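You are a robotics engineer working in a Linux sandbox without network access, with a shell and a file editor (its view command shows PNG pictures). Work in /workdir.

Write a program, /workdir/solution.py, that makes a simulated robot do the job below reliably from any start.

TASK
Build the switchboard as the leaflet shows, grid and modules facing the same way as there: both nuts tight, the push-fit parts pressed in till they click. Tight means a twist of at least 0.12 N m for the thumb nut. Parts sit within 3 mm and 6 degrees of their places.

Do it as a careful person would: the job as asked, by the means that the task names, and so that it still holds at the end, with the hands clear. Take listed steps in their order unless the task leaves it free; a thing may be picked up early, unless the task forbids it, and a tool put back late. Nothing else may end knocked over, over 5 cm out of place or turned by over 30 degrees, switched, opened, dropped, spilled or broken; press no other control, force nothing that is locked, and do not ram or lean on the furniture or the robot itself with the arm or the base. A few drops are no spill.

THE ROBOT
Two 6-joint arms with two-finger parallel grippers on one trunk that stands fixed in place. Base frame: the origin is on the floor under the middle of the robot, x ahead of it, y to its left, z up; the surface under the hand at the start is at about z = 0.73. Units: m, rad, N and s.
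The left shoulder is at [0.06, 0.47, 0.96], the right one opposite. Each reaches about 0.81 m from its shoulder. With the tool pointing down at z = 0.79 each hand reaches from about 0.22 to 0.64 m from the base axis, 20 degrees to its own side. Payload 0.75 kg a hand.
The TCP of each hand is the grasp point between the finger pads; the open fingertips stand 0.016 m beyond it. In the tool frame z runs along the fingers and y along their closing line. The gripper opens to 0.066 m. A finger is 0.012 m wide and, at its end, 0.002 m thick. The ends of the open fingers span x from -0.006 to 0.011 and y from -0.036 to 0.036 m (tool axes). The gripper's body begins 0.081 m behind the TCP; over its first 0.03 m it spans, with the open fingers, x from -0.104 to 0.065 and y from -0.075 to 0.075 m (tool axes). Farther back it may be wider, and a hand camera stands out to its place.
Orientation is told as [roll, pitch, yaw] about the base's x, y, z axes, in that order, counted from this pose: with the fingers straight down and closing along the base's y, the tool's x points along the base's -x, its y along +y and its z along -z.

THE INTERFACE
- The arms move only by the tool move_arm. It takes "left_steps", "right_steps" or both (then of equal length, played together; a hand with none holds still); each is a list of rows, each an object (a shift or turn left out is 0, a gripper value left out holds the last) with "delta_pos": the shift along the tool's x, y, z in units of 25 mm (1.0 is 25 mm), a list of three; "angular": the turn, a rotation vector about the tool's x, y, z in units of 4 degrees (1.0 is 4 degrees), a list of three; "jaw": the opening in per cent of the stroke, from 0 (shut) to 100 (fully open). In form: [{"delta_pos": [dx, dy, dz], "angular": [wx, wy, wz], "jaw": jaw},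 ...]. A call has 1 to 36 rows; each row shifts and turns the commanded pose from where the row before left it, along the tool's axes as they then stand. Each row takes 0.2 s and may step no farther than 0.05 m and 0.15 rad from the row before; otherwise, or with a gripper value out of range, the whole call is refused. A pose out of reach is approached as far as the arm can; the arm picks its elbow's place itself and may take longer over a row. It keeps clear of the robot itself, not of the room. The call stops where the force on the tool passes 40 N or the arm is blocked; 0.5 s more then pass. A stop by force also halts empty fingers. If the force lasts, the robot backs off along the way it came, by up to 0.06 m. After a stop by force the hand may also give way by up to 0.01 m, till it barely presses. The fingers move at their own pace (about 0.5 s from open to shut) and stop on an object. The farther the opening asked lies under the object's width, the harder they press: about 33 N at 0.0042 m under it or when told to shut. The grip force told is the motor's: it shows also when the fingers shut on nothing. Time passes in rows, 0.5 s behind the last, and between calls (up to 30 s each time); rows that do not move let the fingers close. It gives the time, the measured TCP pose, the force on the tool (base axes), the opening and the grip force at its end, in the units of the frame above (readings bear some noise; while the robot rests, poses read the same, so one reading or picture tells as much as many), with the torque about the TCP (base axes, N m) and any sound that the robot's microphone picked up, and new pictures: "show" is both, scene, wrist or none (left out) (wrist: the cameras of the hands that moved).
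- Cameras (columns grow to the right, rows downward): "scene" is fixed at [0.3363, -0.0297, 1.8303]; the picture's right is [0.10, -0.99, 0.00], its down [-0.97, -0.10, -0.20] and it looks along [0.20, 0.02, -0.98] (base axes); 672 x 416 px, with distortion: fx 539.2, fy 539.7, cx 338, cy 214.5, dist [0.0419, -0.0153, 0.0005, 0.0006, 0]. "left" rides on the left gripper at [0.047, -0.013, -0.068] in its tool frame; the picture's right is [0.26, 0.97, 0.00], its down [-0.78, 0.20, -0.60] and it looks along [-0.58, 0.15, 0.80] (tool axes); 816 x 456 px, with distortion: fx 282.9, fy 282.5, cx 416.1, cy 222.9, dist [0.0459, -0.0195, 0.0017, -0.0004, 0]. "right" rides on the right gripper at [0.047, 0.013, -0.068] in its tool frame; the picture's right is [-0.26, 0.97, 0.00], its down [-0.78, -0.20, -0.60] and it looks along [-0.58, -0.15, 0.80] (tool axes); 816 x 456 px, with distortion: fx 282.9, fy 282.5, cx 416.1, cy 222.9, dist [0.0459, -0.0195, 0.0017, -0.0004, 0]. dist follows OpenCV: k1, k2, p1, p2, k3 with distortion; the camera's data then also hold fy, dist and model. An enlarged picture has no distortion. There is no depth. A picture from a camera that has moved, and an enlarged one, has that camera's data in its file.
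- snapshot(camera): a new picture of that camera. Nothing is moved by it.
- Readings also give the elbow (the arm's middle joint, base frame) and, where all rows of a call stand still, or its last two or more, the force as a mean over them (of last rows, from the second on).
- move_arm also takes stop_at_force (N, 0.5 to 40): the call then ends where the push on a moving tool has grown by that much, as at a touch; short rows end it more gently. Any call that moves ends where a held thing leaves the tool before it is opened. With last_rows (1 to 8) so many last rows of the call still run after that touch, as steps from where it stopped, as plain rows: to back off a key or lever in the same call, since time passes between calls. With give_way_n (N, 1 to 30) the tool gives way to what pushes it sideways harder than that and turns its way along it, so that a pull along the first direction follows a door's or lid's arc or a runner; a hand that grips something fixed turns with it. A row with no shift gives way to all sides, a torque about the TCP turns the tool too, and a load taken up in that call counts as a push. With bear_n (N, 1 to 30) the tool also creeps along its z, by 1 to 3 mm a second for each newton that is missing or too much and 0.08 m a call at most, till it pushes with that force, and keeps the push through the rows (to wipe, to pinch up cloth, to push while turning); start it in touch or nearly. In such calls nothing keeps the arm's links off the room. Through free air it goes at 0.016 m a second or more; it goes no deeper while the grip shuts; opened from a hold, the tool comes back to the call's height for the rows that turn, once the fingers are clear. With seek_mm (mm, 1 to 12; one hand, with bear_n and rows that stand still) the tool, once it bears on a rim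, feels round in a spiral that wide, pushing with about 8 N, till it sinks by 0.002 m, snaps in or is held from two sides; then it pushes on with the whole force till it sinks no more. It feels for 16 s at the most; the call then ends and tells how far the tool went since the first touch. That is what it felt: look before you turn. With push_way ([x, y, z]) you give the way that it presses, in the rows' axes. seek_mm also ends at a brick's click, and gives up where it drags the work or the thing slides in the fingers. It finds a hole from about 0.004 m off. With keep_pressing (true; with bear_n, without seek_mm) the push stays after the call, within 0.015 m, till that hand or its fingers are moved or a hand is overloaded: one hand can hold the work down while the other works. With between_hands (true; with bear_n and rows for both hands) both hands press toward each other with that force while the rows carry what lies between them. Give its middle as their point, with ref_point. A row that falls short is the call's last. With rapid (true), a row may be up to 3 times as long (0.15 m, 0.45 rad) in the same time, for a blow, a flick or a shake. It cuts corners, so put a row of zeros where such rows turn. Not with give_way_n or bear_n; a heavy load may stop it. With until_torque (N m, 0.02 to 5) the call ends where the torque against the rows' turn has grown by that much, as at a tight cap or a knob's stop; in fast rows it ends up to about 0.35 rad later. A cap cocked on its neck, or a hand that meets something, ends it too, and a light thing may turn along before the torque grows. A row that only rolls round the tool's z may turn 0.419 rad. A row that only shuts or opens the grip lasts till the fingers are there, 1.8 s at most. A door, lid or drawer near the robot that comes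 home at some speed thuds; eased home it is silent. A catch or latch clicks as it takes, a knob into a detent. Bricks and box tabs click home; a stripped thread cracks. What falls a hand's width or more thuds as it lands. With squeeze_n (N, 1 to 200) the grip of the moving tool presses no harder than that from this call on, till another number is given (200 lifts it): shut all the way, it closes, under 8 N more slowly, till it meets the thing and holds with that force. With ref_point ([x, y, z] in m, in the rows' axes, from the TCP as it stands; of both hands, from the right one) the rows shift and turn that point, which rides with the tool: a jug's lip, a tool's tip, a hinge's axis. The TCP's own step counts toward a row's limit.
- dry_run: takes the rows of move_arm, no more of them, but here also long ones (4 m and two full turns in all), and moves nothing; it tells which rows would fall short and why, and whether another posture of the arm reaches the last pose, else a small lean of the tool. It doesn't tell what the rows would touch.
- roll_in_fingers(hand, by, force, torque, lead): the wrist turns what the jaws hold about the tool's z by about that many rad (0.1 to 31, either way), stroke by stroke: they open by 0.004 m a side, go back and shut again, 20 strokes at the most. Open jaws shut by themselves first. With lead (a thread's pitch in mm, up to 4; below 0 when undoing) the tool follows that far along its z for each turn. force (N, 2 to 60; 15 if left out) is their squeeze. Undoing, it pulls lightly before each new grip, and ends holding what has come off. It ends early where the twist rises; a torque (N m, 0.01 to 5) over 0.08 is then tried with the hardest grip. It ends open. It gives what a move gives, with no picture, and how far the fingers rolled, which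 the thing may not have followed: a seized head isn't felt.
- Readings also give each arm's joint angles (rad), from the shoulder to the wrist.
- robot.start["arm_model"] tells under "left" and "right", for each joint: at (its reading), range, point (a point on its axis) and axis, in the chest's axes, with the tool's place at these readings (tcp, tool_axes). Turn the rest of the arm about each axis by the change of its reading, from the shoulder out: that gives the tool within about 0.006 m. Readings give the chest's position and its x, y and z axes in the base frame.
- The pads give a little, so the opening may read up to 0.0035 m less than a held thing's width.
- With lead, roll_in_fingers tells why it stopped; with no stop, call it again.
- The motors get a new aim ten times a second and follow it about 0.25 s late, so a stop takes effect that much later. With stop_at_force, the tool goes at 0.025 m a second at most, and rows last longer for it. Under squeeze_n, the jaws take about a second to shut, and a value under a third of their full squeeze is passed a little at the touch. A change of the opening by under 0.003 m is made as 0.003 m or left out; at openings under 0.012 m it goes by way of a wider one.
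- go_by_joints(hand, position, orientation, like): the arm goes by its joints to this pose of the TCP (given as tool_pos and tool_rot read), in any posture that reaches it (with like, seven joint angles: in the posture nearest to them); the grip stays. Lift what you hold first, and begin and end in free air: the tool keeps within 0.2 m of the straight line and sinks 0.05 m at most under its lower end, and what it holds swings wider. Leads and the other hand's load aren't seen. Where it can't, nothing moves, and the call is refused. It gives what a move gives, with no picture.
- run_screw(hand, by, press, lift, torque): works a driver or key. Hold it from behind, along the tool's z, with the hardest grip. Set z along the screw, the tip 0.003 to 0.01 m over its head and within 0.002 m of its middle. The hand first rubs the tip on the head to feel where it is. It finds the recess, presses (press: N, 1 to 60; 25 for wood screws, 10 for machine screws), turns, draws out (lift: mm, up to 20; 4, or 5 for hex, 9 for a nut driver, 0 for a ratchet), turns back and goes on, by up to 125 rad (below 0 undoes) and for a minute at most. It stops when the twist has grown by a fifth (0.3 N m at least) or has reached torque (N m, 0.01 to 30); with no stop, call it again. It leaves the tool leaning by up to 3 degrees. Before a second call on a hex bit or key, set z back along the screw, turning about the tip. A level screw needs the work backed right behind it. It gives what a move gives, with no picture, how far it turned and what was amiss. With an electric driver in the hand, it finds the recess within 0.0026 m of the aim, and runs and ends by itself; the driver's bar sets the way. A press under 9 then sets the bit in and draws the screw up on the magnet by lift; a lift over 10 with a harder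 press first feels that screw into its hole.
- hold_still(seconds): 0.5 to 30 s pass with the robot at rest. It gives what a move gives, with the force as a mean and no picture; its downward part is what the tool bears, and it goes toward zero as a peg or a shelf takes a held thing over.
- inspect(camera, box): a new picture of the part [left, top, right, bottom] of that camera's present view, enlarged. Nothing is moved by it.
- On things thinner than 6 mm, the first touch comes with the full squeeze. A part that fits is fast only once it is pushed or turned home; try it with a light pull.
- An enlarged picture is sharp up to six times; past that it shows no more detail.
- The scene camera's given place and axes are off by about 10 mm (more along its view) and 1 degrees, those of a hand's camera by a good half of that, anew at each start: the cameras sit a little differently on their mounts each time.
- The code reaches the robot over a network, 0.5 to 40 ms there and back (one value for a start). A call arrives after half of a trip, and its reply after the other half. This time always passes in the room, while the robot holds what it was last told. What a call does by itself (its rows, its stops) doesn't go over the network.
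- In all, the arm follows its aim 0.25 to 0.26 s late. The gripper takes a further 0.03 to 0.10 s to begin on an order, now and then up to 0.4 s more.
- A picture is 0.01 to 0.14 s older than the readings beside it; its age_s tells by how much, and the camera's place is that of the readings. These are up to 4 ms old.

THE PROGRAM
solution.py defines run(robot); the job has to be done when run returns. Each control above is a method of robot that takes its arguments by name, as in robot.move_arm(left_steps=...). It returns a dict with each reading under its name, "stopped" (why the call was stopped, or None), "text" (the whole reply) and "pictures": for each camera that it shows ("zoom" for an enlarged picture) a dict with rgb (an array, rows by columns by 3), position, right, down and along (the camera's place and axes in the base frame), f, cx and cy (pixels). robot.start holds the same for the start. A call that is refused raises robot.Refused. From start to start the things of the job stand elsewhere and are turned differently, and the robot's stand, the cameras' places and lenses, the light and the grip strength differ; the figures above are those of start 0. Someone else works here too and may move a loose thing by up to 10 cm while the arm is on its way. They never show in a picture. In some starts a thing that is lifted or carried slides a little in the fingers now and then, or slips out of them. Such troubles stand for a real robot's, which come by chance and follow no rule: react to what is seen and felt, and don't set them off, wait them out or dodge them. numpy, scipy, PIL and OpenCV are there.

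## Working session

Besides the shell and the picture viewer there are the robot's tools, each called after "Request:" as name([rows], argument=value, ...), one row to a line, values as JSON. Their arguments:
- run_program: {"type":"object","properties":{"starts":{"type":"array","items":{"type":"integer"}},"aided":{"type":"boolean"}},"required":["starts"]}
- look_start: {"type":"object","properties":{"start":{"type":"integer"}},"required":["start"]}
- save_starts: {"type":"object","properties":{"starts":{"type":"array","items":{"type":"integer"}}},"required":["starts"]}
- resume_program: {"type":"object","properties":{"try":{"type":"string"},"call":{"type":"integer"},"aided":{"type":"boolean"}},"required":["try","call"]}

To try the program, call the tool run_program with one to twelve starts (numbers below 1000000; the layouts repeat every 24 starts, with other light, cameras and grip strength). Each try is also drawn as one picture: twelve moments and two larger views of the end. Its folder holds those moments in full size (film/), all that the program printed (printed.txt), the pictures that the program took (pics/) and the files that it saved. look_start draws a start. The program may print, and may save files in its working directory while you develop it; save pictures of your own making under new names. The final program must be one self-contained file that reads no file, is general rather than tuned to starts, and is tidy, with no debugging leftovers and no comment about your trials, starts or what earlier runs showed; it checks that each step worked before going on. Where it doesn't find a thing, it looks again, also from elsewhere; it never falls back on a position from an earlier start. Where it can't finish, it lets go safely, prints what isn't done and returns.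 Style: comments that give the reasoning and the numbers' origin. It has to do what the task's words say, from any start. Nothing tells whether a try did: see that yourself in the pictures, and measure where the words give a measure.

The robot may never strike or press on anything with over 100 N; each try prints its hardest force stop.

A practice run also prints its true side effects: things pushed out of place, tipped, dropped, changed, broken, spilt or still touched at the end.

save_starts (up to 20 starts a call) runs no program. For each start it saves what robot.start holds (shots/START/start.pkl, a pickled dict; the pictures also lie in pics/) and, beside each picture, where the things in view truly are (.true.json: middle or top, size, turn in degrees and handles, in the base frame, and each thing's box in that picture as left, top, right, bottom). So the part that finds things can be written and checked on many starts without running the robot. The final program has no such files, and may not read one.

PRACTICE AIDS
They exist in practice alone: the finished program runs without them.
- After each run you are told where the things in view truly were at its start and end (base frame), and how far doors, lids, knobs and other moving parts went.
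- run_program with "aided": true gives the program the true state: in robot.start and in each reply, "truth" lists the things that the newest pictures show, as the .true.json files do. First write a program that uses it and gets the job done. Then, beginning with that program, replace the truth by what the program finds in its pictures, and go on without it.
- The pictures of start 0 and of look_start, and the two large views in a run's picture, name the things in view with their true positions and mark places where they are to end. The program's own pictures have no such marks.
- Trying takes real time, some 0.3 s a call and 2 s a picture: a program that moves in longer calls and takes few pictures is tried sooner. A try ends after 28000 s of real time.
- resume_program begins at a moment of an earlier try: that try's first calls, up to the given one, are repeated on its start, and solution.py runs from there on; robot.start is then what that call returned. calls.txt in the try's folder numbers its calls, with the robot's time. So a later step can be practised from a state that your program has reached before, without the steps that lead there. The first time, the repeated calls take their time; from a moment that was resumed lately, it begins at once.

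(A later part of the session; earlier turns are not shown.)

```bash
cd /workdir && wc -l src/*.py dev/*.py && cat mk.sh rs.sh o.sh sel.sh && cat src/00_head.py src/10_shape.py src/15_parts.py
```

```text
   111 src/00_head.py
   120 src/10_shape.py
   115 src/15_parts.py
   254 src/20_vision.py
   151 src/25_search.py
    93 src/30_chart.py
   230 src/40_arm.py
    78 src/50_grasp.py
   225 src/60_bench.py
   137 src/64_plan.py
   109 src/68_hands.py
   223 src/70_build.py
    39 dev/base0.py
    23 dev/draw.py
    41 dev/e1.py
    54 dev/e2.py
    13 dev/full.py
    65 dev/geo.py
   108 dev/harness.py
    32 dev/kin0.py
  2221 total
#!/bin/bash
# usage: mk.sh experiment.py
cat src/*.py dev/draw.py dev/harness.py $1 > solution.py && python -m py_compile solution.py && rm -rf __pycache__
#!/bin/bash
# usage: rs.sh RUN CALL  -> prepares a resumed build
echo /workdir/runs/$1/cp_$2.pkl > w/resume.txt; ls runs/$1/cp_$2.pkl; ./mk.sh ${3:-dev/full.py}
#!/bin/bash
# usage: o.sh [run dir]
d=${1:-$(ls -d runs/* | tail -1)}
sed 's/ dq .*//; s/  */ /g; s/np.float64//g' $d/out.txt | cut -c1-${W:-260}
W=${W:-170} ./o.sh runs/$1 | awk -v a=$2 -v b=$3 '$1>=a && $1<=b'
"""Builds the switchboard."""
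import collections
import functools
import itertools

import cv2
import numpy as np
from scipy.linalg import block_diag
from scipy.spatial import ConvexHull, cKDTree
from scipy.spatial.transform import Rotation

MM = 0.001
DEG = np.pi / 180
TABLE = 0.73  # height of the table top, from the task
UP = np.array([0.0, 0.0, 1.0])


# --------------------------------------------------------------------------------------
# Poses are 4 x 4 matrices; a twist is (shift, rotation vector) about a named point.
# --------------------------------------------------------------------------------------

def turn(vector):
    return cv2.Rodrigues(np.asarray(vector, float))[0]


def turn_of(R):
    return Rotation.from_matrix(R[:3, :3]).as_rotvec()


def rx(a):
    c, s = np.cos(a), np.sin(a)
    return np.array([[1.0, 0, 0], [0, c, -s], [0, s, c]])


def ry(a):
    c, s = np.cos(a), np.sin(a)
    return np.array([[c, 0, s], [0, 1.0, 0], [-s, 0, c]])


def rz(a):
    c, s = np.cos(a), np.sin(a)
    return np.array([[c, -s, 0], [s, c, 0], [0, 0, 1.0]])


def pose(p=(0, 0, 0), R=None):
    T = np.eye(4)
    T[:3, 3] = p
    if R is not None:
        T[:3, :3] = R
    return T


def inv(T):
    return pose(-T[:3, :3].T @ T[:3, 3], T[:3, :3].T)


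def apply(T, points):
    return np.asarray(points, float) @ T[:3, :3].T + T[:3, 3]


def raised(T, dz):
    return pose(UP * dz) @ T


def twist_pose(twist, about):
    R = turn(twist[3:])
    return pose(about + twist[:3] - R @ about, R)


def twist_of(D, about):
    return np.r_[apply(D, about) - about, turn_of(D)]


def yaw_of(T):
    return np.arctan2(T[1, 0] - T[0, 1], T[0, 0] + T[1, 1])


def tilt_of(T):
    return np.arccos(np.clip(T[2, 2], -1, 1))


def wrap(angle, period=2 * np.pi):
    return (angle + period / 2) % period - period / 2


def norm(v):
    return np.linalg.norm(v, axis=-1)


def unit(v):
    return v / np.maximum(norm(v), 1e-12)[..., None]


def spread_of(mm, degrees):
    """A twist's standard deviations, each given for all three axes or axis by axis."""
    return np.r_[np.ones(3) * mm * MM, np.ones(3) * degrees * DEG]


def lattice(low, high, pace):
    return np.array(list(itertools.product(*[np.linspace(a, b, int(np.ceil((b - a) / pace)) + 1) for a, b in zip(low, high)])))


def flat(T):
    """The pose of a part that stands on the table under T."""
    return pose((T[0, 3], T[1, 3], TABLE), rz(yaw_of(T)))


def on_table(mm, degrees):
    return spread_of((mm, mm, 0.05), (0.05, 0.05, degrees))


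# --------------------------------------------------------------------------------------
# Shapes: unions of convex solids that can be ray-cast and whose edges can be looked for.
# --------------------------------------------------------------------------------------

class Solid:
    """A convex solid. `lines` are its straight edges, `rings` its round ones."""

    def __init__(self, corners, colour, lines=(), rings=()):
        self.corners = np.array(corners, float) * MM
        self.planes = np.unique(ConvexHull(self.corners).equations.round(7), axis=0)
        self.colour = colour
        self.lines = np.array(lines, float).reshape(-1, 2, 3) * MM
        self.rings = np.array(rings, float).reshape(-1, 4) * MM


def prism(outline, z0, z1, colour):
    top = [(x, y, z1) for x, y in outline]
    return Solid(top + [(x, y, z0) for x, y in outline], colour, list(zip(top, top[1:] + top[:1])))


def box(x, y, wide, deep, z0, z1, colour, bevel=0.0, corner=0.0):
    """A rounded edge shows 0.29 of its radius inside of both its faces."""
    def ring(z, inset):
        return [(x + a * (wide / 2 - inset), y + b * (deep / 2 - inset), z)
                for a, b in ((-1, -1), (1, -1), (1, 1), (-1, 1))]
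    cut = 0.29 * bevel
    lines = list(zip(ring(z0, 0.29 * corner), ring(z1, 0.29 * corner)))
    for level in ring(z0 + cut, cut), ring(z1 - cut, cut):
        lines += zip(level, level[1:] + level[:1])
    return Solid(ring(z0, 0) + ring(z1, 0), colour, lines)


def cylinder(x, y, across, z0, z1, colour, bevel=0.0):
    angles = np.arange(16) * np.pi / 8
    r, cut = across / 2, 0.29 * bevel
    corners = [(x + r * np.cos(a), y + r * np.sin(a), z) for a in angles for z in (z0, z1)]
    rings = [(x, y, z1 - cut, r - cut)] + ([(x, y, z0 + cut, r - cut)] if z1 - z0 > 0.5 else [])
    solid = Solid(corners, colour, rings=rings)
    solid.barrel = np.array([x, y, z0 + bevel, z1 - bevel, r]) * MM
    return solid


class Shape:
    def __init__(self, solids, spacing):
        self.solids = solids
        self.planes = np.vstack([s.planes for s in solids])
        self.first = np.cumsum([0] + [len(s.planes) for s in solids])[:-1]
        self.owner = np.repeat(np.arange(len(solids)), [len(s.planes) for s in solids])
        self.colours = np.array([s.colour for s in solids], float)
        corners = np.vstack([s.corners for s in solids])
        self.low, self.high = corners.min(0), corners.max(0)
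        self.middle = (self.low + self.high) / 2
        self.radius = norm(corners - self.middle).max()
        self.hull = corners[ConvexHull(corners).vertices]
        self.spacing = spacing * MM
        self.barrels = [s.barrel for s in solids if len(s.rings) == 2 and s.barrel[3] - s.barrel[2] > 3 * MM]
        points, ways = [np.zeros((0, 3))], [np.zeros((0, 3))]
        for solid in solids:
            for a, b in solid.lines:
                length = norm(b - a)
                if length > 2.6 * MM:
                    n = max(2, round(length / self.spacing + 0.01))
                    rim = min(0.25, 1.0 * MM / length)  # corners are rounded: keep off them
                    share = rim + (1 - 2 * rim) * (np.arange(n) + 0.5) / n
                    points.append(a + np.outer(share, b - a))
                    ways.append(np.tile((b - a) / length, (n, 1)))
            for x, y, z, r in solid.rings:
                n = max(8, round(2 * np.pi * r / min(self.spacing, 2 * MM)))
                c, s = np.cos(np.arange(n) * 2 * np.pi / n), np.sin(np.arange(n) * 2 * np.pi / n)
                points.append(np.c_[x + r * c, y + r * s, np.full(n, z)])
                ways.append(np.c_[-s, c, np.zeros(n)])
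        self.points, self.ways = np.vstack(points), np.vstack(ways)

    def edges(self, eye):
        """Edge points with their directions; a cylinder's outline depends on the eye."""
        points, ways = [self.points], [self.ways]
        for x, y, z0, z1, r in self.barrels:
            away = eye[:2] - (x, y)
            spread = np.arccos(min(1.0, r / max(norm(away), 1e-9)))
            n = max(2, round((z1 - z0) / min(self.spacing, 2 * MM)))
            z = z0 + (z1 - z0) * (np.arange(n) + 0.5) / n
            for a in np.arctan2(away[1], away[0]) + np.array([-spread, spread]):
                points.append(np.c_[np.tile((x + r * np.cos(a), y + r * np.sin(a)), (n, 1)), z])
                ways.append(np.tile(UP, (n, 1)))
        return np.vstack(points), np.vstack(ways)

    def cast(self, eye, rays):
        """Distance, colour and normal where each ray first meets the shape."""
        slope = rays @ self.planes[:, :3].T
        slope[np.abs(slope) < 1e-9] = 1e-9
        t = -(self.planes[:, :3] @ eye + self.planes[:, 3]) / slope
        entries = np.where(slope < 0, t, -np.inf)
        enter = np.maximum.reduceat(entries, self.first, axis=1)
        leave = np.minimum.reduceat(np.where(slope > 0, t, np.inf), self.first, axis=1)
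        enter[(enter > leave) | (enter < 0)] = np.inf
        solid = enter.argmin(1)
        face = np.where(self.owner == solid[:, None], entries, -np.inf).argmax(1)
        return enter.min(1), self.colours[solid], self.planes[face, :3]

    def lying(self, up):
        """The pose in which the shape lies on the origin with this direction of its own pointing up."""
        R = ry(-np.arctan2(np.hypot(*up[:2]), up[2])) @ rz(-np.arctan2(up[1], up[0]))
        return pose(-np.r_[R[:2] @ self.middle, (self.hull @ R[2]).min()], R)

    def distance(self, points):
        """How far each point is outside the shape at least; below 0 inside."""
        beyond = points @ self.planes[:, :3].T + self.planes[:, 3]
        return np.maximum.reduceat(beyond, self.first, axis=1).min(1)


def room(points, bodies):
    """The least distance from the points to the bodies, up to 20 mm."""
    least = 20 * MM
    for shape, T in bodies:
        near = points[norm(points - apply(T, shape.middle)) < shape.radius + least]
        if len(near):
            least = min(least, shape.distance(apply(inv(T), near)).min())
    return least


# --------------------------------------------------------------------------------------
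# The parts, measured in enlarged pictures (mm). Each stands on z = 0, and +y is the way
# that is up in the leaflet: where the triangles, the earth pin and the red marks point.
# --------------------------------------------------------------------------------------

# Colours as the cameras give them in middling light; only their ratios matter.
TABLE_GREY, WHITE, DARK, BLACK = (128, 138, 151), (178, 186, 196), (58, 62, 74), (38, 42, 49)
RED, BRASS, WOOD, BROWN = (158, 52, 62), (180, 150, 60), (100, 78, 76), (115, 85, 75)
SLATE, TEAL, STEEL = (62, 70, 88), (47, 96, 120), (160, 170, 195)
# Other looks of two of them: the varnished wood as it mirrors nothing or a lamp, and the table in a shadow.
LOOKS = (WOOD, (48, 32, 20)), (WOOD, (190, 180, 190)), (TABLE_GREY, (80, 92, 112))

RIM, PLATE, STUD = 36, 4, 86  # the case's height, the grid's thickness, a stud's distance from the middle
LARGE, BARS = ("case", "grid", "cover"), ("red bar", "black bar")
WIDE, ROUND = ("outlet", "regulator"), ("nut", "knob")
# The leaflet's modules in its order, with the middles of their windows in the grid.
WINDOWS = [("outlet", -24.67, -35), ("outlet", 24.67, -35), ("regulator", 25.75, 35),
           ("switch", -37, 35), ("switch", -11.25, 35), ("switch", -62.75, -35), ("switch", 62.75, -35),
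           ("pilot", -62.75, 35), ("fuse", 62.75, 35)]
MODULES = {kind for kind, _, _ in WINDOWS}
# The leaflet's steps: each part with its seat in the case's frame.
STEPS = [(kind, pose(np.array(place) * MM)) for kind, *place in [
    ("red bar", 0, 28, 10), ("black bar", 0, -28, 10), ("grid", 0, 0, RIM),
    ("nut", STUD, 0, RIM + PLATE), ("nut", -STUD, 0, RIM + PLATE), *[(*window, 28) for window in WINDOWS],
    ("cover", 0, 0, RIM), ("knob", 25.75, 35, 58)]]


def triangles(y, z):
    return [prism([(x - 6.4, y), (x + 6.4, y), (x, y + 8.4)], z, z + 0.2, WHITE) for x in (-30, 30)]


def case_shape():
    solids = [box(0, 0, 204, 152, 0, 10, WOOD)] + triangles(66.7, RIM)
    for side, colour in (1, RED), (-1, BLACK):
        solids += [box(side * 91, 0, 22, 152, 0, RIM, WOOD, 0.5, 0.5), box(0, side * 71, 160, 10, 0, RIM, WOOD, 0.5, 0.5),
                   cylinder(side * STUD, 0, 4.5, RIM, 51, STEEL)]
        for wall in -1, 1:
            solids += [box(wall * 32.25, side * 28, 2.5, 14, 10, 16.5, colour),
                       box(0, side * 28 + wall * 8.25, 62, 2.5, 10, 16.5, colour)]
    return Shape(solids, 4)


def grid_shape():
    solids = [box(0, 0, 194.5, 28, 0, PLATE, SLATE), box(0, 0, 100, 14, PLATE, 14, SLATE, 0.8, 0.8)] + triangles(60, PLATE)
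    for side in -1, 1:
        ends = sorted([-97.25, 97.25] + [x + way * (21.5 if kind in WIDE else 10.25)
                                         for kind, x, y in WINDOWS for way in (-1, 1) if y * side > 0])
        solids += [box((a + b) / 2, side * 35, b - a, 42, 0, PLATE, SLATE) for a, b in zip(ends[::2], ends[1::2])]
        solids += [box(0, side * 63.5, 194.5, 15, 0, PLATE, SLATE),
                   cylinder(side * STUD, 0, 6.6, PLATE - 0.1, PLATE + 0.05, BLACK)]
    return Shape(solids, 4)


def cover_shape():
    strips, skirt = [box(0, 0, 150, 24.4, 20, 22, TEAL)], []
    for side in -1, 1:
        strips += [box(0, side * 66.3, 150, 17, 20, 22, TEAL), box(side * 87.9, 0, 25.8, 149.6, 20, 22, TEAL, 0, 3)]
        skirt += [box(side * 99.55, 0, 2.5, 149.6, 0, 20, TEAL, 0, 3), box(0, side * 73.55, 196.6, 2.5, 0, 20, TEAL)]
    # The shadows under the strips are darker than the cover, so they count as part of it.
    shadows = [Solid(strip.corners / MM * (1, 1, 0.01), BLACK) for strip in strips]
    return Shape(strips + skirt + shadows, 4)


def bar_shape(colour):
    return Shape([box(0, 0, 60, 12, 0, 15.3, colour, 0.5, 0.5)]
                 + [cylinder(12 * k, 0, 5.5, 15.3, 16.5, BRASS, 0.4) for k in range(-2, 3)], 2)


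def knob_shape():
    cap = Solid([(r * np.cos(a), r * np.sin(a), z) for a in np.arange(16) * np.pi / 8 for r, z in ((11.9, 12.6), (9, 14))], BROWN)
    # The glossy side mirrors the table, so it looks as bright as the top and only the outline is of use.
    return Shape([cap, cylinder(0, 0, 23.8, 0, 12.6, (150, 115, 100), 0.3), cylinder(0, 0, 6.8, -0.05, 0.05, (30, 22, 20))], 1.5)


def module_shape(wide, *marks):
    return Shape([box(0, 0, wide, 44.2, 12, 30, WHITE, 0.5, 1.5), box(0, 0, wide - 3.2, 41.2, 0, 12, DARK, 0.5, 1), *marks], 2)


def dot(x, y, across):
    return cylinder(x, y, across, 30, 30.1, BLACK)


@functools.lru_cache(maxsize=64)
def finger_shape(gap):
    """The two fingers in the tool's frame; only their outlines near the tips are looked for."""
    solids = []
    for side in -1, 1:
        def section(z, low, high, inner, outer):
            return [(x, side * (gap / MM / 2 + y), z) for x, y in ((low, inner), (high, inner), (high, outer), (low, outer))]
        tip, waist = section(16.1, -1.15, 8.77, 0.05, 2.02), section(-30, -17.34, 18.19, 4.42, 21.53)
        solids.append(Solid(tip + waist, BLACK, list(zip(tip, waist))[:3] + [tip[:2]]))
        solids.append(Solid(waist + section(-44, -22, 22, 4.4, 28) + section(-70, -22, 30, 4.4, 34), BLACK))
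    return Shape(solids, 1.5)


SHAPES = {
    "case": case_shape(),
    "grid": grid_shape(),
    "cover": cover_shape(),
    "red bar": bar_shape((140, 60, 68)),
    "black bar": bar_shape((52, 57, 68)),
    "nut": Shape([cylinder(0, 0, 15.8, 0, 10.85, BRASS, 0.6)]
                 + [cylinder(0, 0, 7.1, z - 0.05, z + 0.05, (70, 58, 25)) for z in (0, 10.85)], 1.2),
    "knob": knob_shape(),
    "outlet": module_shape(45, dot(0, 11.1, 7.5), dot(-9.5, -7.9, 5.5), dot(9.5, -7.9, 5.5)),
    "regulator": module_shape(45, cylinder(0, 0, 6, 30, 38, (135, 148, 175), 0.8),
                              *[dot(17.5 * np.sin(k * 55 * DEG), 17.5 * np.cos(k * 55 * DEG), 2.1 + 0.4 * k)
                                for k in range(-2, 3)]),
    "switch": module_shape(22.8, box(0, 13.7, 8, 3.9, 33.9, 34.3, RED),
                           Solid([(8.5 * a, 18 * b, z) for a in (-1, 1) for b in (-1, 1) for z in (30, 32.2 + 1.6 * b)], WHITE)),
    "pilot": module_shape(22.8, box(0, 0, 13.4, 25.7, 30, 32, RED, 0.5)),
    "fuse": module_shape(22.8, box(0, 0, 13.6, 30, 30, 33, BLACK, 0.5)),
}
```

```bash
cd /workdir && cat src/20_vision.py
```

```text
# --------------------------------------------------------------------------------------
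# Seeing: a body is a (shape, pose) pair; its edges are looked for where it should be.
# --------------------------------------------------------------------------------------

class Picture:
    def __init__(self, data):
        self.rgb = data["rgb"].astype(np.float32)
        self.size = np.array(self.rgb.shape[1::-1])
        self.f = np.array([data["f"], data.get("fy", data["f"])])
        self.centre = np.array([data["cx"], data["cy"]])
        self.dist = np.array(data.get("dist", np.zeros(5)), float)
        axes = np.array([data["right"], data["down"], data["along"]]).T
        self.T = pose(data["position"], Rotation.from_matrix(axes).as_matrix())
        self.blurs = {}

    @property
    def eye(self):
        return self.T[:3, 3]

    def project(self, points):
        local = (points - self.eye) @ self.T[:3, :3]
        # The lens polynomial folds back far outside the picture, so it is cut off there.
        x, y = np.moveaxis(local[..., :2] / np.maximum(local[..., 2:], 1e-4), -1, 0)
        k1, k2, p1, p2 = self.dist[:4]
        r2 = np.minimum(x * x + y * y, 3.2)
        grow = 1 + k1 * r2 + k2 * r2 * r2
        cx, cy = np.clip(x, -2, 2), np.clip(y, -2, 2)
        return np.stack([x * grow + 2 * p1 * cx * cy + p2 * (r2 + 2 * cx * cx),
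                         y * grow + p1 * (r2 + 2 * cy * cy) + 2 * p2 * cx * cy], -1) * self.f + self.centre

    def rays(self, pixels):
        flat = ((np.asarray(pixels, float) - self.centre) / self.f).reshape(-1, 1, 2)
        flat = cv2.undistortPoints(flat, np.eye(3), self.dist).reshape(-1, 2)
        return unit(np.c_[flat, np.ones(len(flat))]) @ self.T[:3, :3].T

    def inside(self, pixels, margin=2):
        return ((pixels > margin) & (pixels < self.size - 1 - margin)).all(-1)

    def scale(self, point):
        """Metres to a pixel at this point."""
        return max((point - self.eye) @ self.T[:3, 2], 0.02) / self.f[0]

    def blurred(self, sigma):
        sigma = 2 ** (round(2 * np.log2(sigma)) / 2)
        if sigma not in self.blurs:
            self.blurs[sigma] = cv2.GaussianBlur(self.rgb, (0, 0), sigma)
        return self.blurs[sigma]

    def sample(self, pixels, sigma=0.7):
        """The colours at a table (rows, columns, 2) of pixel places."""
        return cv2.remap(self.blurred(sigma), pixels.astype(np.float32), None, cv2.INTER_LINEAR,
                         borderMode=cv2.BORDER_REPLICATE)


def cast(eye, rays, bodies):
    """Distance, paint, brightness and index of the body (-1: the table) along each ray."""
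    depth = np.where(rays[:, 2] < -0.01, (TABLE - eye[2]) / np.minimum(rays[:, 2], -0.01), 10.0)
    # The table is put 3 mm low so that it cannot swallow a flat part whose pose is a bit off.
    depth += 3 * MM
    colour = np.tile(np.array(TABLE_GREY, float), (len(rays), 1))
    light, which = np.ones(len(rays)), np.full(len(rays), -1)
    for i, (shape, T) in enumerate(bodies):
        to = apply(T, shape.middle) - eye
        near = np.flatnonzero(to @ to - np.maximum(rays @ to, 0) ** 2 < shape.radius ** 2)
        if len(near):
            t, own, normal = shape.cast(apply(inv(T), eye), rays[near] @ T[:3, :3])
            hit = t < depth[near]
            # The light comes from above: upright faces have about 0.65 of a top's brightness.
            light[near[hit]] = 0.65 + 0.35 * (normal[hit] @ T[2, :3])
            depth[near[hit]], colour[near[hit]], which[near[hit]] = t[hit], own[hit], i
    return depth, colour, light, which


def contrast(a, b):
    return (b - a) / ((a + b) / 2 + 15)


class Edges:
    """The edge points of a body that should show in a picture, with the step in colour at each."""

    def __init__(self, picture, shape, T, others=()):
        self.picture, self.about = picture, apply(T, shape.middle)
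        eye = picture.eye
        points, ways = shape.edges(apply(inv(T), eye))
        points, ways = apply(T, points), ways @ T[:3, :3].T
        across = np.cross(unit(points - eye), ways)
        seen = picture.inside(picture.project(points), 4) & (norm(across) > 0.3)
        points, ways, across = points[seen], ways[seen], unit(across[seen])
        far = norm(points - eye)
        step = np.maximum(0.5 * MM, 1.2 * far / picture.f[0])
        targets = np.vstack([points + k * across * step[:, None] for k in (-1, 1, 0)])
        depth, paint, light, which = (a.reshape(3, len(points), *a.shape[1:])
                                      for a in cast(eye, unit(targets - eye), [(shape, T), *others]))
        own = which[:2] == 0
        shown = (depth[2] > far - 1.5 * MM) & own.any(0) & (own | (depth[:2] > far - 4 * MM)).all(0)
        looks = [paint] + [np.where((paint == plain).all(-1, keepdims=True), other, paint) for plain, other in LOOKS]
        jumps = np.array([contrast(*(look * light[..., None])[:2]) for look in looks])
        keep = shown & (norm(jumps[0]) > 0.28)
        self.points, self.ways, size = points[keep], ways[keep], np.maximum(norm(jumps[:, keep]), 0.28)
        # Times the whole step in colour that is expected, these give 1.
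        self.hues = jumps[:, keep] / (size * np.minimum(size, 1.0))[..., None]
        # Where a thing meets the table or a finger, shadows blur the edge, so those edges count little.
        foot = (which[:2] < 0).any(0) & (points[:, 2] < TABLE + 1.5 * MM) | (~own & (paint[:2] == BLACK).all(-1)).any(0)
        # Two faces of one paint differ by the light alone: in a shadow hardly, or the other way round.
        self.crease = norm(contrast(*paint[:2]))[keep] < 0.28
        self.weight = np.where(foot[keep], 0.25, np.where(self.crease, 0.6, 1.0))

    def __len__(self):
        return len(self.points)

    def placed(self, twist):
        """Points, pixels and the edges' normals in the picture, with the body moved by a twist."""
        D = twist_pose(twist, self.about)
        points = apply(D, self.points)
        pixels, ahead = self.picture.project(np.stack([points, points + self.ways @ D[:3, :3].T * 1e-4]))
        along = unit(ahead - pixels)
        return points, pixels, np.c_[-along[:, 1], along[:, 0]]

    def slopes(self, points, pixels, normals):
        """Pixels along each normal for a unit of each part of a twist."""
        shift = ((self.picture.project(points + np.eye(3)[:, None] * 1e-5) - pixels) * normals).sum(2).T * 1e5
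        return np.c_[shift, np.cross(points - self.about, shift)]

    def measure(self, twist, reach):
        """For each point: its slopes, how many pixels off the edge is, and how clear it is (0 to 1)."""
        points, pixels, normals = self.placed(twist)
        pace = max(0.5, reach / 10)
        offsets = np.arange(-round(reach / pace) - 2, round(reach / pace) + 3) * pace
        line = pixels[:, None] + offsets[:, None] * normals[:, None]
        side = normals[:, None, ::-1] * (1.5, -1.5)
        profile = sum(self.picture.sample(line + k * side, max(0.7, 0.7 * pace)) for k in (-1, 0, 1)) / 3
        rise = (profile[:, 4:] - profile[:, :-4]) / (profile.mean(1, keepdims=True) + 15)
        response = np.einsum("nkc,hnc->hnk", rise, self.hues).max(0)
        response = np.where(self.crease[:, None], np.maximum(response, -0.6 * response), response)
        offsets = offsets[3:-3]
        peak = (response[:, 1:-1] >= response[:, :-2]) & (response[:, 1:-1] > response[:, 2:])
        liking = np.minimum(response[:, 1:-1], 0.6) * np.exp(-(offsets / reach) ** 2)
        best = np.where(peak, liking, -9).argmax(1)
        rows = np.arange(len(best))
        a, b, c = (response[rows, best + k] for k in range(3))
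        fine = np.clip(0.5 * (a - c) / np.minimum(a - 2 * b + c, -1e-6), -0.5, 0.5)
        clear = np.clip((b - 0.05) / 0.15, 0, 1) * peak[rows, best] * self.picture.inside(pixels)
        return self.slopes(points, pixels, normals), offsets[best] + fine * pace, clear

    def facing(self):
        """How much each edge point tells about each of six directions in the picture."""
        angles = np.arange(6) * np.pi / 6
        return (self.placed(np.zeros(6))[2] @ [np.cos(angles), np.sin(angles)]) ** 4

    def score(self, clear, miss):
        """The share of edges that agree. Long edges agree even if slid along, so the worst direction counts too."""
        agree = clear * np.exp(-0.5 * (miss / 2.5) ** 2)
        due = np.where(self.crease, np.maximum(clear, 0.3 * self.weight), self.weight)
        overall = agree.sum() / due.sum()
        return np.sqrt(overall * ((agree @ self.facing + 5 * overall) / (due @ self.facing + 5)).min())


class Fit:
    """A twist for each set of edges that lays it onto its picture, and the share of it that agrees."""

    def __init__(self, sets, spread, coarse=False):
        """`spread` is the joint covariance of the twists before looking."""
        reaches, twists = [], np.zeros((len(sets), 6))
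        for i, edges in enumerate(sets):
            J = edges.slopes(*edges.placed(np.zeros(6)))
            own = spread[6 * i:6 * i + 6, 6 * i:6 * i + 6]
            reach = 2.5 * np.sqrt(((J @ own) * J).sum(1).mean())
            radius = 1.6 * reach * edges.picture.scale(edges.about)
            # From far off, single edge points would take the wrong edges: slide the whole outline first.
            if coarse and reach > 8 and radius > 12 * MM:
                step = 3 * MM / norm(edges.points - edges.about).max()
                n = min(8, round(2.5 * np.sqrt(own[5, 5]) / step))
                _, D = slide(edges, min(radius, 0.11), np.arange(-n, n + 1) * step)[0]
                twists[i], reach = twist_of(D, edges.about), max(8, min(reach / 6, 20))
            reaches.append(np.clip(reach, 3.0, 40.0))
        last = 0
        while last < 2:
            last += max(reaches) <= 3.0
            found = []
            for edges, twist, reach in zip(sets, twists, reaches):
                J, off, clear = edges.measure(twist, reach)
                # Edges are found to 0.4 pixels, and the shapes are true to 0.12 mm.
                noise = np.maximum(np.hypot(0.4, 0.12 * MM * norm(J[:, :3])), reach / 8)
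                found.append((J / noise[:, None], (off + J @ twist) / noise, clear * edges.weight))
            for width in 6, 4, 3, 2, 2:
                infos, pulls, self.scores = [], [], []
                for edges, twist, (J, off, clear) in zip(sets, twists, found):
                    miss = off - J @ twist
                    # Neighbouring points err together: about six count as one measurement.
                    weight = clear / (1 + (miss / width) ** 2) ** 2 / 6
                    info, pull = J.T @ (J * weight[:, None]), J.T @ (weight * off)
                    # Shading shifts all edges of a body alike, by about a fifth of a pixel.
                    floor = np.r_[[0.2 * edges.picture.scale(edges.about)] * 3, [0.05 * DEG] * 3] ** 2
                    soften = np.linalg.inv(np.eye(6) + info * floor)
                    infos.append(soften @ info)
                    pulls.append(soften @ pull)
                    self.scores.append(edges.score(clear, miss))
                info = block_diag(*infos)
                solved = np.linalg.solve(np.eye(len(info)) + info @ spread, np.c_[np.concatenate(pulls), info])
                self.pull, self.gain = solved[:, 0], solved[:, 1:]
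                twists = (spread @ self.pull).reshape(-1, 6)
            reaches = [max(0.6 * reach, 3.0) for reach in reaches]
        self.motions = [twist_pose(twist, edges.about) for twist, edges in zip(twists, sets)]


def slide(edges, radius, turns=(0.0,), keep=1):
    """Coarse search: the best motions along the table (within `radius`, by these turns) with their scores."""
    picture, about = edges.picture, edges.about
    if len(edges) < 6:
        return []
    pace = max(1.0, max(1.2 * MM, radius / 14) / picture.scale(about))
    pick = np.arange(0, len(edges), 1 + len(edges) // 160)
    middle = picture.project(about)
    span = int(np.ceil(radius / picture.scale(about) / pace))
    placed = [edges.placed(np.r_[0, 0, 0, 0, 0, a])[1:] for a in turns]
    extent = min(max(np.abs(p[pick] - middle).max() for p, _ in placed), 2 * picture.size.max())
    half = int(extent / pace) + span + 3
    lattice = middle + pace * np.stack(np.meshgrid(*[np.arange(-half, half + 1)] * 2), -1)
    patch = np.log(picture.sample(lattice, 0.7 * pace) + 15)
    slope = np.concatenate(np.gradient(patch, axis=(1, 0)), 2) * picture.inside(lattice)[..., None]
    slope = slope.reshape(-1, 6)
    shifts = np.array([s for s in itertools.product(range(-span, span + 1), repeat=2) if np.hypot(*s) <= span + 0.5])
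    hues = np.unique(edges.hues[:, pick], axis=0)
    weight = edges.weight[pick] / edges.weight[pick].sum()
    stride = np.array([1, 2 * half + 1])
    scores = []
    for pixels, normals in placed:
        cells = np.clip(np.round((pixels[pick] - middle) / pace).astype(int) + half, span, 2 * half - span)
        wanted = (normals[pick, :, None] * hues[:, :, None]).reshape(len(hues), -1, 6).astype(np.float32)
        response = np.einsum("nkc,hnc->hnk", slope[(cells @ stride)[:, None] + shifts @ stride], wanted).max(0)
        scores.append(weight @ np.clip(response / 0.22, -0.5, 1))
    scores, found = np.array(scores), []
    for _ in range(keep):
        i, j = np.unravel_index(scores.argmax(), scores.shape)
        ray = picture.rays(middle + pace * shifts[j])[0]
        there = picture.eye + ray * (about[2] - picture.eye[2]) / min(ray[2], -0.05)
        found.append((float(scores[i, j]), twist_pose(np.r_[there - about, 0, 0, turns[i]], about)))
        scores[np.ix_(np.abs(wrap(np.array(turns) - turns[i])) < 25 * DEG, norm(shifts - shifts[j]) < 2.5)] = -1
    return found


def settle(picture, shape, T, spreads, others=()):
    """Fits one body from a rough pose, once for each spread: its score and its pose."""
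    score = 0.0
    for spread in spreads:
        edges = Edges(picture, shape, T, others)
        if len(edges) < 10:
            return 0.0, T
        fit = Fit([edges], np.diag(spread ** 2))
        score, T = fit.scores[0], fit.motions[0] @ T
    return score, T
```

```bash
cd /workdir && cat src/25_search.py src/30_chart.py
```

```text
# --------------------------------------------------------------------------------------
# Searching: colour suggests places, the outline confirms one, the markings tell which
# part it is and which way it faces.
# --------------------------------------------------------------------------------------

CELL = 4 * MM
# The table between the robot's stand, the leaflet and the two walls.
FIELD = np.stack(np.meshgrid(np.arange(0.23, 0.82, CELL), np.arange(-0.6, 0.6, CELL), indexing="ij"), -1)
# Parts that have the same outline, and the turns (degrees) that leave it as it is.
LOOKALIKES = [(WIDE, (0, 90, 180, 270)), (("switch", "pilot", "fuse"), (0, 180)), (BARS, (0,)),
              (("case",), (0, 180)), (("grid",), (0, 180))]


def tone(colour):
    """Colours on a scale where light only adds a constant; gloss and shade count less than hue."""
    level = np.log(np.asarray(colour, float) + 15)
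    return level - 0.6 * level.mean(-1, keepdims=True)


def likely_places(picture, shape, bodies, count, side=UP):
    """Points over the table where a patch has the size and colour of the shape's side and is none of the bodies."""
    top = lattice(0.6 * shape.low * (1, 1, 0), 0.6 * shape.high * (1, 1, 0), shape.radius / 20)
    depth, paint = shape.cast(UP, unit(top - UP))[0], shape.cast(side, unit(top - side))[1]
    hit = np.isfinite(depth)
    wanted = np.median(tone(paint[hit]), axis=0) - tone(TABLE_GREY)
    points = np.dstack([FIELD, np.full(FIELD.shape[:2], TABLE + 1 - np.median(depth[hit]))])
    pixels = picture.project(points)
    rays = unit(points - picture.eye).reshape(-1, 3)
    free = picture.inside(pixels) & (cast(picture.eye, rays, bodies)[3] < 0).reshape(FIELD.shape[:2])
    free = cv2.erode(free.astype(np.uint8), np.ones((3, 3))) > 0
    if free.sum() < 500:
        return []
    tones = tone(picture.sample(pixels))
    # The table is the smooth surface that most of the cells follow.
    x, y = np.moveaxis(FIELD - (0.5, 0), -1, 0)
    terms = np.dstack([x ** i * y ** j for i in range(3) for j in range(3)])
    A, b = terms[free][::5], tones[free][::5]
    off = b - np.percentile(b, 60, axis=0)
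    for width in 0.2, 0.15, 0.1, 0.07:
        weight = 1 / (1 + (norm(off)[:, None] / width) ** 2)
        table = np.linalg.lstsq(A * weight, b * weight, rcond=None)[0]
        off = b - A @ table
    tones -= terms @ table
    share = tones @ wanted / (wanted @ wanted)
    liking = np.clip(np.minimum(share, 1) - norm(tones - share[..., None] * wanted) / norm(wanted), 0, 1) * free
    size = shape.radius / 2.5 / CELL
    liking = cv2.GaussianBlur(liking, (0, 0), size) - cv2.GaussianBlur(liking, (0, 0), 3 * size)
    peaks = (liking >= cv2.dilate(liking, np.ones((7, 7)))) & (liking > 0.02)
    return points[peaks][np.argsort(-liking[peaks])[:count]]


def changed_places(picture, earlier, shape, bodies, near, count):
    """Points on table and bodies round `near` where a patch of the shape's size differs from an earlier picture."""
    change = tone(picture.blurred(1)) - tone(earlier.blurred(1))
    change = np.clip(norm(change - np.median(change, axis=(0, 1))), 0.04, 0.25) - 0.04
    change = cv2.GaussianBlur(change, (0, 0), shape.radius / 2.5 / picture.scale(near))
    rows, columns = np.nonzero((change >= cv2.dilate(change, np.ones((9, 9)))) & (change > 0.01))
    if not len(rows):
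        return []
    rays = picture.rays(np.c_[columns, rows])
    points = picture.eye + rays * cast(picture.eye, rays, bodies)[0][:, None]
    return points[np.argsort(-change[rows, columns] / (1 + (norm(points - near) / 0.15) ** 2))[:count]]


def outline_near(picture, kind, place, others):
    """The best fit of a part that stands on the table near this place: its score and its pose."""
    shape, found = SHAPES[kind], []
    radius = min(10 * MM + 0.7 * shape.radius, 55 * MM)
    # Which edges show depends on the turn, so they are worked out anew every 30 degrees.
    for yaw in [0] if kind in ROUND else range(-165, 0, 30):
        T = pose((*place[:2], TABLE), rz(yaw * DEG))
        turns = [0.0] if kind in ROUND else np.arange(-12.5, 15, 5) * DEG
        found += [(score, D @ T) for score, D in slide(Edges(picture, shape, T, others), radius, turns, 2)]
    found = sorted(found, key=lambda f: -f[0])[:3]
    spreads = [on_table(1.5 + 0.03 * shape.radius / MM, 2), on_table(1, 1)]
    return max([settle(picture, shape, T, spreads, others) for score, T in found if score > 0.15] + [(0.0, None)],
               key=lambda f: f[0])


def likeness(picture, bodies, others):
    """For each of some bodies of one outline: the share of the colours in and round it that it explains."""
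    shape, T = bodies[0]
    outline = picture.project(apply(T, shape.hull))
    pace = min(shape.radius / 30, 2 * MM) / picture.scale(T[:3, 3])
    low, high = np.maximum(outline.min(0) - 6 * pace, 0), np.minimum(outline.max(0) + 6 * pace, picture.size - 1)
    if (high - low).min() < 12 * pace:
        return np.zeros(len(bodies))
    pixels = np.stack(np.meshgrid(*[np.arange(a, b, pace) for a, b in zip(low, high)]), -1)
    rays = picture.rays(pixels)
    which = cast(picture.eye, rays, [bodies[0], *others])[3].reshape(pixels.shape[:2])
    near = (cv2.dilate((which == 0).astype(np.uint8), np.ones((9, 9))) > 0) & (which <= 0)
    if (which == 0).sum() < max(300, 0.5 * (cast(picture.eye, rays, bodies[:1])[3] == 0).sum()):
        return np.zeros(len(bodies))
    blur = max(1.0, 0.9 / pace)
    seen, shares = tone(picture.sample(pixels, max(0.5, 0.9 * pace)))[near], []
    for body in bodies:
        _, paint, light, _ = cast(picture.eye, rays, [body, *others])
        drawn = tone(cv2.GaussianBlur((paint * light[:, None]).reshape(*near.shape, 3), (0, 0), blur))[near]
        shares.append(1 - (seen - drawn).var(0).sum() / (seen.var(0).sum() + drawn.var(0).sum()))
    return np.array(shares)


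def convincing(score, share):
    """True parts score 0.6 and more and have a likeness of 0.5 and more; false ones 0.5 and 0.3."""
    return score > 0.52 and share > 0.35 and score + share > 1.05


def identify(picture, kind, T, others, alone=False):
    """The kind (or this one alone) and facing that suit an outline best: edge score, likeness, kind and pose."""
    kinds, turns = next((group for group in LOOKALIKES if kind in group[0]), ((kind,), (0,)))
    # Pilot and fuse look the same both ways round, and keep the facing that they have.
    options = [(other, T @ pose(R=rz(angle * DEG))) for other in ([kind] if alone else kinds) for angle in turns
               if not (angle and other in ("pilot", "fuse"))]
    bodies = [(SHAPES[other], turned) for other, turned in options]
    scores = np.array([settle(picture, *body, [spread_of(4, 1)], others)[0] for body in bodies])
    shares = likeness(picture, bodies, others)
    best = (scores + shares).argmax()
    return scores[best], shares[best], *options[best]


def lodged(shape, T, eye, bodies):
    """The pose slid along the line of sight until the shape rests on what is behind it."""
    middle, points = apply(T, shape.middle), apply(T, np.vstack([shape.hull, shape.points[::3]]))
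    ray = unit(middle - eye)
    ahead = min(cast(eye, ray[None], bodies)[0][0] - norm(middle - eye), (TABLE - points[:, 2].min()) / ray[2])
    steps = ahead - np.arange(0, 0.07, 1.5 * MM)
    return pose(ray * next((step for step in steps if room(points + step * ray, bodies) > -1.5 * MM), 0)) @ T


def tumbled_near(picture, kind, place, bodies, hiding):
    """The best fit of a part that lies anyhow and on anything near this place: edge score, likeness and pose."""
    shape, others, found = SHAPES[kind], bodies + hiding, []
    for up in itertools.product((0, 1) if kind in ROUND else (-1, 0, 1), (0,) if kind in ROUND else (-1, 0, 1), (-1, 0, 1)):
        # A nut is the same both ways up; the wide plates can only come to lie a little aslant.
        if not any(up) or up[2] < {"nut": 0, "grid": 1, "cover": 1, "case": 1}.get(kind, -1):
            continue
        rest = shape.lying((up[0], up[1], 6 if kind in LARGE else up[2]))
        for yaw in [0] if kind in ROUND and not up[0] else range(0, 360, 30):
            R = rz(yaw * DEG) @ rest[:3, :3]
            T = lodged(shape, pose(place - R @ shape.middle, R), picture.eye, bodies)
            slid = slide(Edges(picture, shape, T, others), 8 * MM + 0.4 * shape.radius, np.array([-10, 0, 10]) * DEG)
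            found += [(score, D @ T) for score, D in slid]
    fits = [(0.0, 0.0, None)]
    for _, T in sorted(found, key=lambda f: -f[0])[:16]:
        for degrees in 12, 5:
            T = lodged(shape, settle(picture, shape, T, [spread_of(degrees / 4, degrees)], others)[1], picture.eye, bodies)
        score, T = settle(picture, shape, T, [spread_of(1, 2)], others)
        fits.append((score, likeness(picture, [(shape, T)], others)[0], T))
    return max(fits, key=lambda fit: fit[0] + fit[1])


# --------------------------------------------------------------------------------------
# The chart: one Kalman filter over the parts' poses and the errors of arms and cameras.
# Every picture improves all of them, so the motors' readings come to give the true pose.
# --------------------------------------------------------------------------------------

AGREES = 0.47  # a body in its true pose scores 0.6 to 0.9, one that is 9 mm off 0.1 to 0.4


class Frame:
    """An uncertain pose that rides on a parent (None: the table); errors are in its own axes."""

    def __init__(self, chart, parent, T, spread, shape=None):
        self.chart, self.shape = chart, shape
        self.slot = slice(len(chart.P), len(chart.P) + 6)
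        chart.frames.append(self)
        chart.P = np.pad(chart.P, (0, 6))
        self.put(parent, T, spread)

    def put(self, parent, T, spread):
        """Forgets what was known of the frame and sets it at T."""
        self.parent = parent
        self.local = T if parent is None else inv(parent.T) @ T
        self.chart.P[self.slot] = self.chart.P[:, self.slot] = 0
        self.doubt(spread)

    def doubt(self, spread, axes=np.eye(3)):
        """Adds to the frame's uncertainty, along the table's axes or those given."""
        R = np.kron(np.eye(2), self.T[:3, :3].T @ axes)
        self.chart.P[self.slot, self.slot] += R * spread ** 2 @ R.T

    @property
    def T(self):
        return self.local if self.parent is None else self.parent.T @ self.local

    @property
    def p(self):
        return self.T[:3, 3]

    @property
    def body(self):
        return self.shape, self.T

    def own_slopes(self, about):
        T = self.T
        R = T[:3, :3]
        return np.block([[R, np.cross(R.T, about - T[:3, 3]).T], [np.zeros((3, 3)), R]])

    def slopes(self, about):
        """The frame's twist about a point for a unit of each error in the chart."""
        A = np.zeros((6, len(self.chart.P))) if self.parent is None else self.parent.slopes(about)
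        A[:, self.slot] = self.own_slopes(about)
        return A

    def correct(self, change):
        self.local = self.local @ pose(change[:3], turn(change[3:]))


class Chart:
    def __init__(self):
        self.frames, self.P = [], np.zeros((0, 0))

    def tie(self, frame, camera):
        """Notes that the frame was placed by this camera's picture, and so shares the camera's errors."""
        A = frame.slopes(frame.p) - camera.slopes(frame.p)
        H = np.vstack([np.cross(unit(frame.p - camera.p), A[:3].T).T / MM, A[5] / (2 * DEG)])
        PH = self.P @ H.T
        self.P -= PH @ np.linalg.solve(H @ PH + np.eye(4), PH.T)

    def learn(self, picture, camera, frames, hiding=()):
        """Corrects the chart by those frames that agree with the picture; gives each one's score."""
        picture.T = camera.T
        bodies = {frame: frame.body for frame in frames}
        sets = {frame: Edges(picture, *bodies[frame], [bodies[f] for f in frames if f is not frame] + list(hiding))
                for frame in frames}
        sets = {frame: edges for frame, edges in sets.items() if edges.weight.sum() >= 16}
        scores = {}
        while sets:
            A = np.vstack([frame.slopes(edges.about) - camera.slopes(edges.about) for frame, edges in sets.items()])
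            PA = self.P @ A.T
            fit = Fit(list(sets.values()), A @ PA, coarse=True)
            scores.update(zip(sets, fit.scores))
            if min(fit.scores) > AGREES:
                change = PA @ fit.pull
                for frame in self.frames:
                    frame.correct(change[frame.slot])
                self.P -= PA @ fit.gain @ PA.T
                self.P = (self.P + self.P.T) / 2
                picture.T = camera.T
                break
            sets = {frame: edges for frame, edges in sets.items() if scores[frame] > AGREES}
        return scores
```

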